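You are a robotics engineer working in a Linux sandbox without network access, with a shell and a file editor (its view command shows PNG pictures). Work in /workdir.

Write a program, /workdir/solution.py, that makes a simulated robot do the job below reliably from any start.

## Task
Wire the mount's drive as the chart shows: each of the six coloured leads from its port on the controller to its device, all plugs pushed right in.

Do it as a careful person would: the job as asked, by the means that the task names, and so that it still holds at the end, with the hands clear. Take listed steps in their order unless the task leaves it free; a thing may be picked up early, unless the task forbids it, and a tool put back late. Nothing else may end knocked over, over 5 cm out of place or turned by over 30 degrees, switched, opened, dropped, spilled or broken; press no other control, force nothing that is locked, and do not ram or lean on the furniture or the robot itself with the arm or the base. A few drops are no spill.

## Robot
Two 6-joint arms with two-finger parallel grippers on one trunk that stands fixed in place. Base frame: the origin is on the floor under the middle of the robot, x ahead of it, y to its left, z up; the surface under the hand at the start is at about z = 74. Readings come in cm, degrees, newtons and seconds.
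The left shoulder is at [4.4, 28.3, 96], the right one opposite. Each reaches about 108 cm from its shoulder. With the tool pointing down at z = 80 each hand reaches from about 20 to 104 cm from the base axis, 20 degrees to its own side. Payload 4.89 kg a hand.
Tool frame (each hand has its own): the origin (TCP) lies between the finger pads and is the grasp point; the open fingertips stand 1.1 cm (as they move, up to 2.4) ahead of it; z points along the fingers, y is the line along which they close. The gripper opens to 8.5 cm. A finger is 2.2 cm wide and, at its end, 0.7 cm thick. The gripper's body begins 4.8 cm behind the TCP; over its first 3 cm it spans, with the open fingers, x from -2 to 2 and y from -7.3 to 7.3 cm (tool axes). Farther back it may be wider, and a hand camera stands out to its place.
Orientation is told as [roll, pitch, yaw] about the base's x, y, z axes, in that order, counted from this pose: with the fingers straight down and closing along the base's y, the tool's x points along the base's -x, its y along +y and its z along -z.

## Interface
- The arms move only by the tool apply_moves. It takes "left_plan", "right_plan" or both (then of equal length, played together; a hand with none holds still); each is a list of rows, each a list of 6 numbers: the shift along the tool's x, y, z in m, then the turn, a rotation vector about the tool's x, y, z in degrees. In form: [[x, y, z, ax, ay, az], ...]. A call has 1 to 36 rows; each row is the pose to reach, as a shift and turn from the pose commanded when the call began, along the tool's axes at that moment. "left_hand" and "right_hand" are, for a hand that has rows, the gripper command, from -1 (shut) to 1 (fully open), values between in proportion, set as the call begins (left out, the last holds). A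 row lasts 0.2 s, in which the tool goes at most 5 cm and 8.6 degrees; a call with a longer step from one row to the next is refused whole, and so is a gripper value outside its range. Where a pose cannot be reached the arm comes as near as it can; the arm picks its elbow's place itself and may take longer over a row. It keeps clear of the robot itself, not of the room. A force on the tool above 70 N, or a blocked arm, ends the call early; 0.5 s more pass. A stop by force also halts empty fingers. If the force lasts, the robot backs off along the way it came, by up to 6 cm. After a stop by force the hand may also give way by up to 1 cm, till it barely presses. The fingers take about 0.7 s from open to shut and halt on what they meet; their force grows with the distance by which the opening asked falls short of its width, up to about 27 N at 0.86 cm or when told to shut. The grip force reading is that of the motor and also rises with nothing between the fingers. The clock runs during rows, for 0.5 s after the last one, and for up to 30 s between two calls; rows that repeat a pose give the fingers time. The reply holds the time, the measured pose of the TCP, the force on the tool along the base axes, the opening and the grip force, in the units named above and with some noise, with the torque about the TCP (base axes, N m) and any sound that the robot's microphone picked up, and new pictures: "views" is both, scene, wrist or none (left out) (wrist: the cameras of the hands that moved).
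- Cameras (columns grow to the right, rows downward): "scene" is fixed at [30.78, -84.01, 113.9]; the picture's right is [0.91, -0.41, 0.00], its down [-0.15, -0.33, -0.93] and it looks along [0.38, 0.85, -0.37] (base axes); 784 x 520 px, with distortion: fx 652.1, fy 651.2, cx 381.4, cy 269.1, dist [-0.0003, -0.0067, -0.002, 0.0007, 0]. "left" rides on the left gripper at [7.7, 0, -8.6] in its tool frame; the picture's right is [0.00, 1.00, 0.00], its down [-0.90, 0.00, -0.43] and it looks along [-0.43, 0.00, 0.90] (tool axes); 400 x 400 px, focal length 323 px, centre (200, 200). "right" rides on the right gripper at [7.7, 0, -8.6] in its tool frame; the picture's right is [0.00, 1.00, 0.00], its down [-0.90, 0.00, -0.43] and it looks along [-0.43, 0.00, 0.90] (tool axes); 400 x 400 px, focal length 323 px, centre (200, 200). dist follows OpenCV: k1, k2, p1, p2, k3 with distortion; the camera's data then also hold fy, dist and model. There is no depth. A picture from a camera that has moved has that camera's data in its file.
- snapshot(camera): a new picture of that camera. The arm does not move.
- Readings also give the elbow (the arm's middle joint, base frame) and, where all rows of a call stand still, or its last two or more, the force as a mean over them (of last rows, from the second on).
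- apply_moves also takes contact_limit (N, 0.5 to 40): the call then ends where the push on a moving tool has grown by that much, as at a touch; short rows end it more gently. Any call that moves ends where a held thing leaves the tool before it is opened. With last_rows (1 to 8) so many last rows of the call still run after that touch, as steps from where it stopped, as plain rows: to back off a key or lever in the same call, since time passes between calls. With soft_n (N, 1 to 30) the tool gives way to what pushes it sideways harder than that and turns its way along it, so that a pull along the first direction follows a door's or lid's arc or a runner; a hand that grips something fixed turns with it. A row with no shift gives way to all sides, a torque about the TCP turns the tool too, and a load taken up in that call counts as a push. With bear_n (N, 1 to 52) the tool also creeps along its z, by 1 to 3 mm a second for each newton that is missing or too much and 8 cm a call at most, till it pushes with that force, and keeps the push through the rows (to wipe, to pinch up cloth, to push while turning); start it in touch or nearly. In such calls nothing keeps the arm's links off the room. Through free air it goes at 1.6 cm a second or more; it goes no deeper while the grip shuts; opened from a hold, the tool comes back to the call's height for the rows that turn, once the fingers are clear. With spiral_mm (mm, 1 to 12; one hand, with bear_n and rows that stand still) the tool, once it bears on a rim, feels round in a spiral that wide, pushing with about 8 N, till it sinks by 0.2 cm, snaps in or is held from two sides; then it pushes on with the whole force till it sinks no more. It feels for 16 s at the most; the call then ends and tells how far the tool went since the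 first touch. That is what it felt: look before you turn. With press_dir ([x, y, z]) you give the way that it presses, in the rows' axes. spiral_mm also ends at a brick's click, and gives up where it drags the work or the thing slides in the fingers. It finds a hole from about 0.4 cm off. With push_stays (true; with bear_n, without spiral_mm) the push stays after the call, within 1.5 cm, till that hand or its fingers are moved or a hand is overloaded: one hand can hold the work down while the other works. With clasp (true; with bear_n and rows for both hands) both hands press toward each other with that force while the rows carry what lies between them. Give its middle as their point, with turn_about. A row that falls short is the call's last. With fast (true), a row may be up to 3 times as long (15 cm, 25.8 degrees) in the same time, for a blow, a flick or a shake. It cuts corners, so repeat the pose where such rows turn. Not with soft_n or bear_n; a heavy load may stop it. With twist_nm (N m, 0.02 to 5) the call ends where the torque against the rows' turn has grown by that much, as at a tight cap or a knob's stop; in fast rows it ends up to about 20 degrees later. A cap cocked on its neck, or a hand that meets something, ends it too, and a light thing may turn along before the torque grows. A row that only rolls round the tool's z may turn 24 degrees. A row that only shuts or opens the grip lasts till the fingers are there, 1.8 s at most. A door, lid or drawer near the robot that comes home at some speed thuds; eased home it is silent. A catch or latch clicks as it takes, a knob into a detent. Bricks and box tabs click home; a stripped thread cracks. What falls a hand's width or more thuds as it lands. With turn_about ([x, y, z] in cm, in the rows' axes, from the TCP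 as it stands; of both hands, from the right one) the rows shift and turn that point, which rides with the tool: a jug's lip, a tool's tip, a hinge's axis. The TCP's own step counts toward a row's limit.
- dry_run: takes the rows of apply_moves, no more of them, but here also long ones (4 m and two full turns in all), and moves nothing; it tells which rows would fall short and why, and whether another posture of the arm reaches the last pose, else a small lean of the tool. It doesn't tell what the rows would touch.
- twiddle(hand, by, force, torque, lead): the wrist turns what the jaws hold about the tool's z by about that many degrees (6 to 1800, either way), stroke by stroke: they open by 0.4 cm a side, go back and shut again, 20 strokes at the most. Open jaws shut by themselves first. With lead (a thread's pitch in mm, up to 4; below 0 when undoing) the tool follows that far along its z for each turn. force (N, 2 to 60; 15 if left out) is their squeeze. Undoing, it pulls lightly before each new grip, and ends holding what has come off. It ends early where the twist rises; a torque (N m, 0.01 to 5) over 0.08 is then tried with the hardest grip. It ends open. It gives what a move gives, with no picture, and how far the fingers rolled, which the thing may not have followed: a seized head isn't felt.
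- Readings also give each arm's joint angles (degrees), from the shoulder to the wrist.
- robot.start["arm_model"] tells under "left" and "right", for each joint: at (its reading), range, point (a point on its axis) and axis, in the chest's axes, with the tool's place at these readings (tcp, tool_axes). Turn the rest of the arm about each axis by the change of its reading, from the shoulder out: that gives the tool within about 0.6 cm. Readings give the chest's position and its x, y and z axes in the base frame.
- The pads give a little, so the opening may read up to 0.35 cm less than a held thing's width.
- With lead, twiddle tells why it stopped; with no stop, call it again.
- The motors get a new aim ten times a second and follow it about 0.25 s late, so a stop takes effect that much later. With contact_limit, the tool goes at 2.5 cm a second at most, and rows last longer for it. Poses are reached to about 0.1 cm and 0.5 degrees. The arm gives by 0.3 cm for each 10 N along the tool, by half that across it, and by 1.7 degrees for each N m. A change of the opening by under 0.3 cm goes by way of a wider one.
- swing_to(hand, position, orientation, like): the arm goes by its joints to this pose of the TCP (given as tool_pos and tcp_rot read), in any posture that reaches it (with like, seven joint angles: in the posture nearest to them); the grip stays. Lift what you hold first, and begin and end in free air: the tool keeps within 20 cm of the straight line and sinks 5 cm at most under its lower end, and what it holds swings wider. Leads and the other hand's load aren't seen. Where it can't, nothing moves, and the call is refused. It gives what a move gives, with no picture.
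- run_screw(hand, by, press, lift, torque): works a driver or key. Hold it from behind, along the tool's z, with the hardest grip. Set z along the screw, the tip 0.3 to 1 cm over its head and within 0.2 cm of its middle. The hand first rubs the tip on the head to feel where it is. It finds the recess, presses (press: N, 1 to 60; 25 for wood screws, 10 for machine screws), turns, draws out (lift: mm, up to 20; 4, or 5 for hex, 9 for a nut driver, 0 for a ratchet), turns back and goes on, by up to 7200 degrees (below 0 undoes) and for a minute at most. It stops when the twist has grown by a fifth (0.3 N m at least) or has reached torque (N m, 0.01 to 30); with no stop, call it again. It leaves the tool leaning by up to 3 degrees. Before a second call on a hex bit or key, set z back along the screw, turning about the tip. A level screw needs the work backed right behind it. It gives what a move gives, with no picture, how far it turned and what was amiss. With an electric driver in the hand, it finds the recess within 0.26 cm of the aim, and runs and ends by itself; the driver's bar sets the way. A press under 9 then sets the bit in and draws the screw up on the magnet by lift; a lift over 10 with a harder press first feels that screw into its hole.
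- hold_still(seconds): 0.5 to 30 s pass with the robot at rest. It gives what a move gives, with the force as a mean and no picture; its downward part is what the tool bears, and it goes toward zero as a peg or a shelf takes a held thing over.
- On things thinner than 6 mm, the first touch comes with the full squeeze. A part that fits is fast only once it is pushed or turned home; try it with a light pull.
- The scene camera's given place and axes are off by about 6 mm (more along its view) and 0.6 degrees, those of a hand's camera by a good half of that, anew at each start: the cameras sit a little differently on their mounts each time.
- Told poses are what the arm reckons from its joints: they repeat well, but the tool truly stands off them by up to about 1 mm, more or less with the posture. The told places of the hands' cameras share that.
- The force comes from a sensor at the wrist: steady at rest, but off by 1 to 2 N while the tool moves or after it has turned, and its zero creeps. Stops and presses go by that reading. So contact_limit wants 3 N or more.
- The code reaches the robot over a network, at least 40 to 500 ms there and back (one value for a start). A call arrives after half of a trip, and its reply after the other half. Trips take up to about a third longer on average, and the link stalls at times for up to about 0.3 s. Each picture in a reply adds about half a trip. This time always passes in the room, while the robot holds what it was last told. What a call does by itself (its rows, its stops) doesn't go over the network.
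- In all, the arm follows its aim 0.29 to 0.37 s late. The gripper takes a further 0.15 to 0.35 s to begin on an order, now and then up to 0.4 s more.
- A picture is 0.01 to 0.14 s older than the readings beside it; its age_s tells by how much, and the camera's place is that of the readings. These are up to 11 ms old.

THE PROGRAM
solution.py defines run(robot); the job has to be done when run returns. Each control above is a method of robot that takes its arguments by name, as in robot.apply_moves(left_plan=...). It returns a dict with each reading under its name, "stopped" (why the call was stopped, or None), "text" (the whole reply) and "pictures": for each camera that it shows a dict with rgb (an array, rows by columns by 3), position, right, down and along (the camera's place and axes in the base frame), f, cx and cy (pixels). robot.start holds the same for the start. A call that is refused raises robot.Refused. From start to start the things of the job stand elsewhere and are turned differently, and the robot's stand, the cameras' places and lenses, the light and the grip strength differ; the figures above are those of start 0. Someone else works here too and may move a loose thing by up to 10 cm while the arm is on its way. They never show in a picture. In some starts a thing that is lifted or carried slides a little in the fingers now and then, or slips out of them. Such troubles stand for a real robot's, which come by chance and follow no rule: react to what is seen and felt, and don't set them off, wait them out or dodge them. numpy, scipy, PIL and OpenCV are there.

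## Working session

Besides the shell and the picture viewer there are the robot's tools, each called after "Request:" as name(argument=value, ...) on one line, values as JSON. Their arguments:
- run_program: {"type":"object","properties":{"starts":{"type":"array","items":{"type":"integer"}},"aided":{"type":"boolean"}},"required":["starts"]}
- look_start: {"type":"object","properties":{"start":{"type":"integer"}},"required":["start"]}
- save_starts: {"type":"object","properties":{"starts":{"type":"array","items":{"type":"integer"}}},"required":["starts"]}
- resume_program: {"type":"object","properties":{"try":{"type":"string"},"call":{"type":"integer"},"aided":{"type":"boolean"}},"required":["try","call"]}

Start 0 reads:
t: 0.0
left_tool_pos: [63.5, 22.02, 104.15]
left_tcp_rot: [0.0, 0.1, 0.1]
left_contact_force: [0.0, 0.0, 0.0]
left_ft_torque: [0.0, 0.0, 0.0]
left_opening: 8.51
left_grip_force: 0.0
left_joint angles: [6.5, 15.3, 0.0, 87.5, 102.7, 90.0, 6.5]
left_elbow: [16.99, 40.09, 136.98]
right_tool_pos: [62.6, -33.79, 110.26]
right_tcp_rot: [0.0, 0.0, 0.1]
right_contact_force: [0.0, 0.0, 0.0]
right_ft_torque: [0.0, 0.0, 0.0]
right_opening: 8.51
right_grip_force: 0.0
right_joint angles: [-5.3, 8.8, 0.0, 86.3, 95.2, 90.0, -5.3]
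right_elbow: [12.61, -41.91, 137.99]
chest position: [-0.0, -0.02, 96.0]
chest axes: [[1.0, 0.0004, 0.0], [-0.0004, 1.0, 0.0], [0.0, 0.0, 1.0]]
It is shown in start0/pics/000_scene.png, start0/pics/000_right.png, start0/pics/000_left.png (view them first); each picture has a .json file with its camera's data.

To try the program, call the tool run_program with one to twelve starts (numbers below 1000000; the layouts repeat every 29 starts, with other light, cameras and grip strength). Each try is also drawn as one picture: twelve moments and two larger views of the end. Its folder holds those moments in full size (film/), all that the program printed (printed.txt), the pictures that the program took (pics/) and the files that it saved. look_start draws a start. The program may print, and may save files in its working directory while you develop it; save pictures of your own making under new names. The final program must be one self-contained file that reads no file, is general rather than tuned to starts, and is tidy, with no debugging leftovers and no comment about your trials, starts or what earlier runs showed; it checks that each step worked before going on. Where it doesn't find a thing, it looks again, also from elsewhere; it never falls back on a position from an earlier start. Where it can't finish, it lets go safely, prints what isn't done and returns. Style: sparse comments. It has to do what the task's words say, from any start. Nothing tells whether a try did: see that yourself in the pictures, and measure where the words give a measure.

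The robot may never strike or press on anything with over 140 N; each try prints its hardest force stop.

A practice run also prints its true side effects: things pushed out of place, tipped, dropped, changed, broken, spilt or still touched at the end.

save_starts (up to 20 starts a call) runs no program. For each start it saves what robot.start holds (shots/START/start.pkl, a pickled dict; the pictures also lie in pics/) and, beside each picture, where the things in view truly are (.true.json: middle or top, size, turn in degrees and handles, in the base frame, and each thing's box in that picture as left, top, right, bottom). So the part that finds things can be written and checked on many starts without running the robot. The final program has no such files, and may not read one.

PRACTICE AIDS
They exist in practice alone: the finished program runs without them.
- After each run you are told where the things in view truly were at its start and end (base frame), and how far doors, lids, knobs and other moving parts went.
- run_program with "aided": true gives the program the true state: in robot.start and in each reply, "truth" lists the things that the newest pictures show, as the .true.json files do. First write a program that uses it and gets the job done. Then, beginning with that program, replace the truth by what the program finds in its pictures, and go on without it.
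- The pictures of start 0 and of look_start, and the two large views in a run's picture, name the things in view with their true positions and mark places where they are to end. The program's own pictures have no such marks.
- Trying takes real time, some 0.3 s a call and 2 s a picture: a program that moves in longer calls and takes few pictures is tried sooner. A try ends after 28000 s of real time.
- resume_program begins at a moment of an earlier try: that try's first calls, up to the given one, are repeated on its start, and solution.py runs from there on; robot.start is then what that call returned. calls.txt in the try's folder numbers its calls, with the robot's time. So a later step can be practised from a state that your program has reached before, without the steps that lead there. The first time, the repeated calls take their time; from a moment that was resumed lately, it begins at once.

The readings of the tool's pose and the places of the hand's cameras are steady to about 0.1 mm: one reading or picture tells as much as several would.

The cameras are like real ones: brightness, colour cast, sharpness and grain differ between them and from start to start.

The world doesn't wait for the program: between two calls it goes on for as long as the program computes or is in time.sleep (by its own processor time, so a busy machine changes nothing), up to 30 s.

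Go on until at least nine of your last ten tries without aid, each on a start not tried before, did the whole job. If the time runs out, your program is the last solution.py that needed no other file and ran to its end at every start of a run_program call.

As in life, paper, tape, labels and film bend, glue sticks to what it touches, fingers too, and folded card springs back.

```bash
cd /workdir; ls -laR . | head -50; cat start0/pics/*.json; nproc; python3 -c "import cv2,scipy,numpy;print(cv2.__version__,scipy.__version__,numpy.__version__)"
```

```text
.:
total 16
drwxr-xr-x  4 agent agent 4096 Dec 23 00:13 .
drwxr-xr-x 22 root  root  4096 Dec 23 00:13 ..
drwxr-xr-x  2 agent agent 4096 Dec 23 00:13 pics
drwxr-xr-x  3 agent agent 4096 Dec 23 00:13 start0

./pics:
total 8
drwxr-xr-x 2 agent agent 4096 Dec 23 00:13 .
drwxr-xr-x 4 agent agent 4096 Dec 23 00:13 ..

./start0:
total 12
drwxr-xr-x 3 agent agent 4096 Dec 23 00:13 .
drwxr-xr-x 4 agent agent 4096 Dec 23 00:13 ..
drwxr-xr-x 2 agent agent 4096 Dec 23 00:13 pics

./start0/pics:
total 924
drwxr-xr-x 2 agent agent   4096 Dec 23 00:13 .
drwxr-xr-x 3 agent agent   4096 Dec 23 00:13 ..
-rw-r--r-- 1 agent agent    191 Jan  1  1970 000_left.json
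-rw-r--r-- 1 agent agent 199139 Jan  1  1970 000_left.png
-rw-r--r-- 1 agent agent    195 Jan  1  1970 000_right.json
-rw-r--r-- 1 agent agent 199008 Jan  1  1970 000_right.png
-rw-r--r-- 1 agent agent    274 Jan  1  1970 000_scene.json
-rw-r--r-- 1 agent agent 522657 Jan  1  1970 000_scene.png
{"position": [55.86, 22.13, 112.73], "right": [-0.0026, 1.0, -0.0], "down": [0.9027, 0.0024, 0.4301], "along": [0.4301, 0.0011, -0.9027], "f": 323.3, "cx": 200.0, "cy": 200.0, "age_s": 0.032}{"position": [54.86, -33.91, 118.9], "right": [-0.0018, 1.0, -0.0009], "down": [0.9022, 0.0021, 0.4314], "along": [0.4314, -0.0001, -0.9022], "f": 323.3, "cx": 200.0, "cy": 200.0, "age_s": 0.039}{"position": [30.78, -84.01, 113.9], "right": [0.912, -0.4103, 0.0], "down": [-0.1503, -0.3342, -0.9305], "along": [0.3817, 0.8485, -0.3664], "f": 652.1, "cx": 381.4, "cy": 269.1, "fy": 651.2, "dist": [-0.0003, -0.0067, -0.002, 0.0007, 0], "model": "radial", "age_s": 0.044}2
4.12.0 1.16.1 2.3.5
```

View /workdir/start0/pics/000_scene.png

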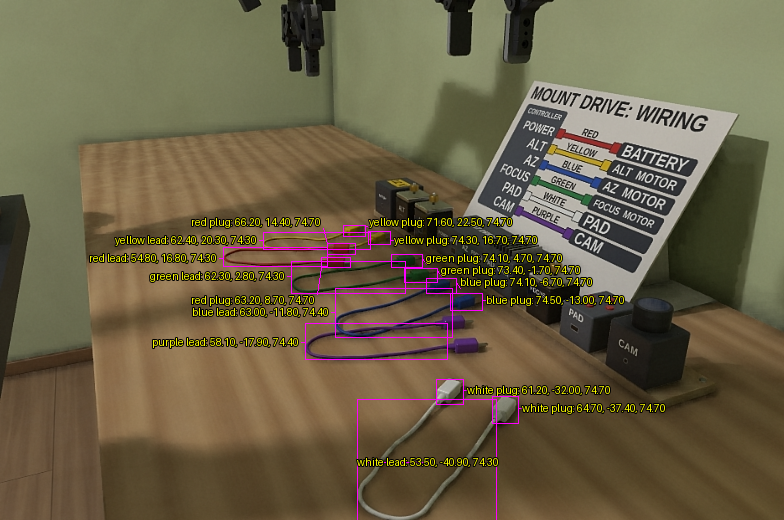

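View /workdir/start0/pics/000_right.png

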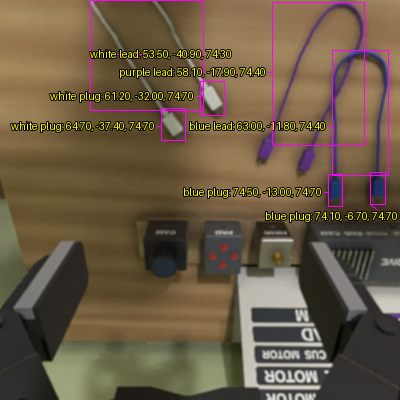

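View /workdir/start0/pics/000_left.png

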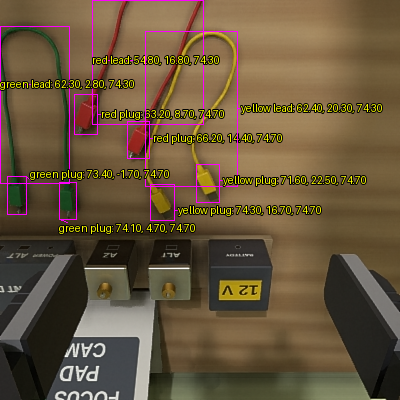

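Request:
save_starts(starts=[0,1,2,3,4,5,6,7,8,9,10,11,12,13,14,15,16,17,18,19])

```text
shots/0: start.pkl, pics/000_scene.true.json, pics/000_right.true.json, pics/000_left.true.json
shots/1: start.pkl, pics/000_scene.true.json, pics/000_right.true.json, pics/000_left.true.json
shots/2: start.pkl, pics/000_scene.true.json, pics/000_right.true.json, pics/000_left.true.json
shots/3: start.pkl, pics/000_scene.true.json, pics/000_right.true.json, pics/000_left.true.json
shots/4: start.pkl, pics/000_scene.true.json, pics/000_right.true.json, pics/000_left.true.json
shots/5: start.pkl, pics/000_scene.true.json, pics/000_right.true.json, pics/000_left.true.json
shots/6: start.pkl, pics/000_scene.true.json, pics/000_right.true.json, pics/000_left.true.json
shots/7: start.pkl, pics/000_scene.true.json, pics/000_right.true.json, pics/000_left.true.json
shots/8: start.pkl, pics/000_scene.true.json, pics/000_right.true.json, pics/000_left.true.json
shots/9: start.pkl, pics/000_scene.true.json, pics/000_right.true.json, pics/000_left.true.json
shots/10: start.pkl, pics/000_scene.true.json, pics/000_right.true.json, pics/000_left.true.json
shots/11: start.pkl, pics/000_scene.true.json, pics/000_right.true.json, pics/000_left.true.json
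shots/12: start.pkl, pics/000_scene.true.json, pics/000_right.true.json, pics/000_left.true.json
shots/13: start.pkl, pics/000_scene.true.json, pics/000_right.true.json, pics/000_left.true.json
shots/14: start.pkl, pics/000_scene.true.json, pics/000_right.true.json, pics/000_left.true.json
shots/15: start.pkl, pics/000_scene.true.json, pics/000_right.true.json, pics/000_left.true.json
shots/16: start.pkl, pics/000_scene.true.json, pics/000_right.true.json, pics/000_left.true.json
shots/17: start.pkl, pics/000_scene.true.json, pics/000_right.true.json, pics/000_left.true.json
shots/18: start.pkl, pics/000_scene.true.json, pics/000_right.true.json, pics/000_left.true.json
shots/19: start.pkl, pics/000_scene.true.json, pics/000_right.true.json, pics/000_left.true.json
```

Request:
look_start(start=1)

```text
t: 0.0
left_tool_pos: [53.95, 15.12, 112.41]
left_tcp_rot: [0.0, 0.0, 0.0]
left_contact_force: [0.0, 0.0, 0.0]
left_ft_torque: [0.0, 0.0, 0.0]
left_opening: 8.53
left_grip_force: 0.1
left_joint angles: [15.2, 5.6, 0.0, 86.8, 92.5, 90.0, 15.2]
left_elbow: [9.8, 40.2, 138.31]
right_tool_pos: [66.98, -32.55, 102.29]
right_tcp_rot: [0.0, 0.0, 0.0]
right_contact_force: [0.0, 0.0, 0.0]
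right_ft_torque: [0.0, 0.0, 0.0]
right_opening: 8.53
right_grip_force: 0.2
right_joint angles: [-3.8, 16.9, 0.0, 88.1, 105.0, 90.0, -3.8]
right_elbow: [18.38, -42.08, 136.71]
chest position: [0.01, 0.01, 95.99]
chest axes: [[1.0, 0.0004, 0.0], [-0.0004, 1.0, 0.0], [0.0, 0.0, 1.0]]
pictures: runs/002_start1/pics/000_scene.png, runs/002_start1/pics/000_right.png, runs/002_start1/pics/000_left.png
```

Request:
save_starts(starts=[20,21,22,23,24,25,26,27,28,29,30,31])

```text
shots/20: start.pkl, pics/000_scene.true.json, pics/000_right.true.json, pics/000_left.true.json
shots/21: start.pkl, pics/000_scene.true.json, pics/000_right.true.json, pics/000_left.true.json
shots/22: start.pkl, pics/000_scene.true.json, pics/000_right.true.json, pics/000_left.true.json
shots/23: start.pkl, pics/000_scene.true.json, pics/000_right.true.json, pics/000_left.true.json
shots/24: start.pkl, pics/000_scene.true.json, pics/000_right.true.json, pics/000_left.true.json
shots/25: start.pkl, pics/000_scene.true.json, pics/000_right.true.json, pics/000_left.true.json
shots/26: start.pkl, pics/000_scene.true.json, pics/000_right.true.json, pics/000_left.true.json
shots/27: start.pkl, pics/000_scene.true.json, pics/000_right.true.json, pics/000_left.true.json
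shots/28: start.pkl, pics/000_scene.true.json, pics/000_right.true.json, pics/000_left.true.json
shots/29: start.pkl, pics/000_scene.true.json, pics/000_right.true.json, pics/000_left.true.json
shots/30: start.pkl, pics/000_scene.true.json, pics/000_right.true.json, pics/000_left.true.json
shots/31: start.pkl, pics/000_scene.true.json, pics/000_right.true.json, pics/000_left.true.json
```

```bash
cd /workdir; ls shots/0/pics; cat shots/0/pics/000_scene.true.json; echo; cat shots/0/pics/000_left.true.json; python3 -c "
import pickle
d=pickle.load(open('shots/0/start.pkl','rb'))
for k,v in d.items():
    if k!='pictures': print(k,':',v)
    else:
        for c,p in v.items(): print(c,{a:(b if a!='rgb' else b.shape) for a,b in p.items()})
"
```

```text
000_left.json
000_left.png
000_left.true.json
000_right.json
000_right.png
000_right.true.json
000_scene.json
000_scene.png
000_scene.true.json
{"time_s": 0.0, "things": [{"name": "red lead", "centre": [54.8, 16.8, 74.3], "corners": [[47.5, 18.1, 74.2], [61.3, 9.7, 74.7], [64.3, 15.4, 74.7], [50.1, 22.2, 74.2]], "top_z": 74.7, "box": [223, 247, 327, 266]}, {"name": "red plug", "centre": [66.2, 14.4, 74.7], "size": [1.6, 1.4, 4.8], "yaw": -118.0, "tilt": 90, "foot_top_z": [74.0, 75.4], "box": [327, 243, 355, 254]}, {"name": "red plug", "centre": [63.2, 8.7, 74.7], "size": [1.6, 1.4, 4.8], "yaw": -118.0, "tilt": 90, "foot_top_z": [74.0, 75.4], "box": [321, 257, 350, 267]}, {"name": "yellow lead", "centre": [62.4, 20.3, 74.3], "corners": [[55.2, 21.8, 74.2], [71.7, 15.5, 74.7], [72.1, 15.7, 74.7], [56.6, 25.4, 74.2]], "top_z": 74.7, "box": [263, 232, 370, 249]}, {"name": "yellow plug", "centre": [71.6, 22.5, 74.7], "size": [1.6, 1.4, 5.1], "yaw": -66.0, "tilt": 90, "foot_top_z": [74.0, 75.4], "box": [343, 225, 365, 236]}, {"name":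 "yellow plug", "centre": [74.3, 16.7, 74.7], "size": [1.6, 1.4, 5.1], "yaw": -66.0, "tilt": 90, "foot_top_z": [74.0, 75.4], "box": [368, 231, 390, 244]}, {"name": "blue lead", "centre": [63.0, -11.8, 74.4], "corners": [[56.5, -10.3, 74.6], [56.6, -15.4, 74.5], [72.2, -13.3, 74.7], [71.8, -7.2, 74.7]], "top_z": 74.7, "box": [335, 288, 452, 337]}, {"name": "blue plug", "centre": [74.1, -6.7, 74.7], "size": [1.6, 1.4, 5.1], "yaw": -79.0, "tilt": 90, "foot_top_z": [74.0, 75.4], "box": [426, 278, 456, 293]}, {"name": "blue plug", "centre": [74.5, -13.0, 74.7], "size": [1.6, 1.4, 5.1], "yaw": -82.0, "tilt": 90, "foot_top_z": [74.0, 75.4], "box": [450, 293, 482, 310]}, {"name": "green lead", "centre": [62.3, 2.8, 74.3], "corners": [[55.0, 1.3, 74.2], [71.0, -1.4, 74.7], [71.7, 5.0, 74.7], [55.6, 5.9, 74.2]], "top_z": 74.7, "box": [291, 261, 405, 293]}, {"name": "green plug", "centre": [74.1, 4.7, 74.7], "size": [1.6, 1.4, 5.2], "yaw": -97.0, "tilt": 90, "foot_top_z": [74.0, 75.4], "box": [391, 254, 422, 267]}, {"name": "green plug", "centre": [73.4, -1.7, 74.7], "size": [1.6, 1.4, 5.2], "yaw": -97.0, "tilt": 90, "foot_top_z": [74.0, 75.4], "box": [404, 268, 437, 282]}, {"name": "white lead", "centre": [53.5, -40.9, 74.3], "corners": [[46.4, -42.8, 74.2], [48.9, -46.7, 74.2], [62.9, -38.6, 74.7], [59.4, -33.2, 74.7]], "top_z": 74.7, "box": [357, 399, 496, 522]}, {"name": "white plug", "centre": [61.2, -32.0, 74.7], "size": [1.6, 1.4, 4.7], "yaw": -57.0, "tilt": 90, "foot_top_z": [74.0, 75.4], "box": [436, 379, 463, 404]}, {"name": "white plug", "centre": [64.7, -37.4, 74.7], "size": [1.6, 1.4, 4.7], "yaw": -57.0, "tilt": 90, "foot_top_z": [74.0, 75.4], "box": [492, 396, 518, 423]}, {"name": "purple lead", "centre": [58.1, -17.9, 74.4], "corners": [[50.5, -17.6, 74.2], [66.0, -23.4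, 74.7], [67.6, -17.6, 74.8], [52.1, -13.8, 74.2]], "top_z": 74.8, "box": [305, 323, 447, 359]}]}
{"time_s": 0.0, "things": [{"name": "red lead", "centre": [54.8, 16.8, 74.3], "corners": [[47.5, 18.1, 74.2], [61.3, 9.7, 74.7], [64.3, 15.4, 74.7], [50.1, 22.2, 74.2]], "top_z": 74.7, "box": [92, 0, 203, 124]}, {"name": "red plug", "centre": [66.2, 14.4, 74.7], "size": [1.6, 1.4, 4.8], "yaw": -118.0, "tilt": 90, "foot_top_z": [74.0, 75.4], "box": [127, 121, 149, 158]}, {"name": "red plug", "centre": [63.2, 8.7, 74.7], "size": [1.6, 1.4, 4.8], "yaw": -118.0, "tilt": 90, "foot_top_z": [74.0, 75.4], "box": [74, 94, 97, 134]}, {"name": "yellow lead", "centre": [62.4, 20.3, 74.3], "corners": [[55.2, 21.8, 74.2], [71.7, 15.5, 74.7], [72.1, 15.7, 74.7], [56.6, 25.4, 74.2]], "top_z": 74.7, "box": [145, 31, 237, 186]}, {"name": "yellow plug", "centre": [71.6, 22.5, 74.7], "size": [1.6, 1.4, 5.1], "yaw": -66.0, "tilt": 90, "foot_top_z": [74.0, 75.4], "box": [196, 164, 219, 202]}, {"name": "yellow plug", "centre": [74.3, 16.7, 74.7], "size": [1.6, 1.4, 5.1], "yaw": -66.0, "tilt": 90, "foot_top_z": [74.0, 75.4], "box": [150, 184, 174, 220]}, {"name": "blue lead", "centre": [63.0, -11.8, 74.4], "corners": [[56.5, -10.3, 74.6], [56.6, -15.4, 74.5], [72.2, -13.3, 74.7], [71.8, -7.2, 74.7]], "top_z": 74.7}, {"name": "blue plug", "centre": [74.1, -6.7, 74.7], "size": [1.6, 1.4, 5.1], "yaw": -79.0, "tilt": 90, "foot_top_z": [74.0, 75.4]}, {"name": "blue plug", "centre": [74.5, -13.0, 74.7], "size": [1.6, 1.4, 5.1], "yaw": -82.0, "tilt": 90, "foot_top_z": [74.0, 75.4]}, {"name": "green lead", "centre": [62.3, 2.8, 74.3], "corners": [[55.0, 1.3, 74.2], [71.0, -1.4, 74.7], [71.7, 5.0, 74.7], [55.6, 5.9, 74.2]], "top_z": 74.7, "box": [0, 26, 69, 183]}, {"name": "green plug", "centre": [74.1, 4.7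, 74.7], "size": [1.6, 1.4, 5.2], "yaw": -97.0, "tilt": 90, "foot_top_z": [74.0, 75.4], "box": [59, 182, 76, 219]}, {"name": "green plug", "centre": [73.4, -1.7, 74.7], "size": [1.6, 1.4, 5.2], "yaw": -97.0, "tilt": 90, "foot_top_z": [74.0, 75.4], "box": [7, 176, 26, 214]}, {"name": "white lead", "centre": [53.5, -40.9, 74.3], "corners": [[46.4, -42.8, 74.2], [48.9, -46.7, 74.2], [62.9, -38.6, 74.7], [59.4, -33.2, 74.7]], "top_z": 74.7}, {"name": "white plug", "centre": [61.2, -32.0, 74.7], "size": [1.6, 1.4, 4.7], "yaw": -57.0, "tilt": 90, "foot_top_z": [74.0, 75.4]}, {"name": "white plug", "centre": [64.7, -37.4, 74.7], "size": [1.6, 1.4, 4.7], "yaw": -57.0, "tilt": 90, "foot_top_z": [74.0, 75.4]}, {"name": "purple lead", "centre": [58.1, -17.9, 74.4], "corners": [[50.5, -17.6, 74.2], [66.0, -23.4, 74.7], [67.6, -17.6, 74.8], [52.1, -13.8, 74.2]], "top_z": 74.8}]}stopped : None
text : t: 0.0
left_tool_pos: [63.5, 22.02, 104.15]
left_tcp_rot: [0.0, 0.1, 0.1]
left_contact_force: [0.0, 0.0, 0.0]
left_ft_torque: [0.0, 0.0, 0.0]
left_opening: 8.51
left_grip_force: 0.0
left_joint angles: [6.5, 15.3, 0.0, 87.5, 102.7, 90.0, 6.5]
left_elbow: [16.99, 40.09, 136.98]
right_tool_pos: [62.6, -33.79, 110.26]
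right_tcp_rot: [0.0, 0.0, 0.1]
right_contact_force: [0.0, 0.0, 0.0]
right_ft_torque: [0.0, 0.0, 0.0]
right_opening: 8.51
right_grip_force: 0.0
right_joint angles: [-5.3, 8.8, 0.0, 86.3, 95.2, 90.0, -5.3]
right_elbow: [12.61, -41.91, 137.99]
chest position: [-0.0, -0.02, 96.0]
chest axes: [[1.0, 0.0004, 0.0], [-0.0004, 1.0, 0.0], [0.0, 0.0, 1.0]]
t : 0.0
left_tool_pos : [63.5, 22.02, 104.15]
left_tcp_rot : [0.0, 0.1, 0.1]
left_contact_force : [0.0, 0.0, 0.0]
left_ft_torque : [0.0, 0.0, 0.0]
left_opening : 8.51
left_grip_force : 0.0
left_joint angles : [6.5, 15.3, 0.0, 87.5, 102.7, 90.0, 6.5]
left_elbow : [16.99, 40.09, 136.98]
right_tool_pos : [62.6, -33.79, 110.26]
right_tcp_rot : [0.0, 0.0, 0.1]
right_contact_force : [0.0, 0.0, 0.0]
right_ft_torque : [0.0, 0.0, 0.0]
right_opening : 8.51
right_grip_force : 0.0
right_joint angles : [-5.3, 8.8, 0.0, 86.3, 95.2, 90.0, -5.3]
right_elbow : [12.61, -41.91, 137.99]
chest position : [-0.0, -0.02, 96.0]
chest axes : [[1.0, 0.0004, 0.0], [-0.0004, 1.0, 0.0], [0.0, 0.0, 1.0]]
scene {'position': array([ 30.78, -84.01, 113.9 ]), 'right': array([ 0.912 , -0.4103,  0.    ]), 'down': array([-0.1503, -0.3342, -0.9305]), 'along': array([ 0.3817,  0.8485, -0.3664]), 'f': 652.1, 'cx': 381.4, 'cy': 269.1, 'fy': 651.2, 'dist': array([-0.0003, -0.0067, -0.002 ,  0.0007,  0.    ]), 'model': 'radial', 'age_s': 0.044, 'rgb': (520, 784, 3)}
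right {'position': array([ 54.86, -33.91, 118.9 ]), 'right': array([-1.8e-03,  1.0e+00, -9.0e-04]), 'down': array([0.9022, 0.0021, 0.4314]), 'along': array([ 4.314e-01, -1.000e-04, -9.022e-01]), 'f': 323.3, 'cx': 200.0, 'cy': 200.0, 'age_s': 0.039, 'rgb': (400, 400, 3)}
left {'position': array([ 55.86,  22.13, 112.73]), 'right': array([-0.0026,  1.    , -0.    ]), 'down': array([0.9027, 0.0024, 0.4301]), 'along': array([ 0.4301,  0.0011, -0.9027]), 'f': 323.3, 'cx': 200.0, 'cy': 200.0, 'age_s': 0.032, 'rgb': (400, 400, 3)}
arm_model : {'left': {'at': [6.45, 15.27, 0.0, 87.48, 102.69, 90.01, 6.52], 'range': [[-170.0, 170.0], [-95.0, 112.0], [0.0, 0.0], [2.0, 164.0], [-66.0, 273.0], [-170.0, 170.0], [-175.0, 175.0]], 'point': [[6.0, 42.0, 0.0], [4.45, 28.29, 0.0], [4.45, 28.29, 0.0], [17.04, 40.05, 41.0], [55.03, 35.75, 32.35], [53.61, 23.13, 32.35], [63.53, 22.01, 22.34]], 'axis': [[0.0, 0.0, -1.0], [0.1124, 0.9937, 0.0], [0.0, 0.0, 0.0], [0.1124, 0.9937, 0.0], [-0.1124, -0.9937, 0.0], [0.9937, -0.1124, -0.001], [0.001, -0.0003, 1.0]], 'slides': [False, False, False, False, False, False, False], 'tcp': [63.52, 22.01, 8.14], 'tool_axes': [[-1.0, -0.0012, 0.001], [-0.0012, 1.0, 0.0003], [-0.001, 0.0003, -1.0]]}, 'right': {'at': [-5.31, 8.84, 0.0, 86.34, 95.22, 90.02, -5.34], 'range': [[-170.0, 170.0], [-95.0, 112.0], [0.0, 0.0], [2.0, 164.0], [-66.0, 273.0], [-170.0, 170.0], [-175.0, 175.0]], 'point': [[6.0, -42.0, 0.0], [7.28, -28.26, 0.0], [7.28, -28.26, 0.0], [12.57, -41.91, 42.0], [51.44, -45.52, 38.46], [52.61, -32.88, 38.46], [62.58, -33.81, 28.46]], 'axis': [[0.0, 0.0, 1.0], [0.0926, 0.9957, 0.0], [0.0, 0.0, 0.0], [0.0926, 0.9957, 0.0], [-0.0926, -0.9957, 0.0], [-0.9957, 0.0926, -0.0007], [0.0006, -0.0004, -1.0]], 'slides': [False, False, False, False, False, False,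 False], 'tcp': [62.59, -33.81, 14.26], 'tool_axes': [[-1.0, -0.0005, -0.0006], [-0.0005, 1.0, -0.0004], [0.0006, -0.0004, -1.0]]}}
```

```bash
cd /workdir; mkdir -p dev v; cat > dev/mont.py <<'E'
import sys,cv2,numpy as np
def mont(ims,cols,out,scale=1,labels=None):
    ims=[cv2.imread(i) if isinstance(i,str) else i for i in ims]
    ims=[cv2.resize(i,None,fx=scale,fy=scale,interpolation=cv2.INTER_CUBIC if scale>=1 else cv2.INTER_AREA) for i in ims]
    h=max(i.shape[0] for i in ims);w=max(i.shape[1] for i in ims)
    rows=(len(ims)+cols-1)//cols
    M=np.zeros((rows*h,cols*w,3),np.uint8)
    for k,i in enumerate(ims):
        if i.ndim==2:i=cv2.cvtColor(i,cv2.COLOR_GRAY2BGR)
        r,c=divmod(k,cols);M[r*h:r*h+i.shape[0],c*w:c*w+i.shape[1]]=i
        if labels: cv2.putText(M,str(labels[k]),(c*w+3,r*h+14),0,0.5,(0,255,255),1)
    cv2.imwrite(out,M)
if __name__=='__main__':
    fs=sys.argv[4:]
    mont(fs,int(sys.argv[2]),sys.argv[1],float(sys.argv[3]),[f.replace('/pics','')[-22:] for f in fs])
E
python3 dev/mont.py v/a.png 2 1 shots/{0,1,2,3,4,5}/pics/000_scene.png; python3 dev/mont.py v/b.png 2 1 shots/{6,7,8,9,10,11}/pics/000_scene.png;  python3 dev/mont.py v/c.png 1 2.2 shots/0/pics/000_scene.png
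```

```text
(no output)
```

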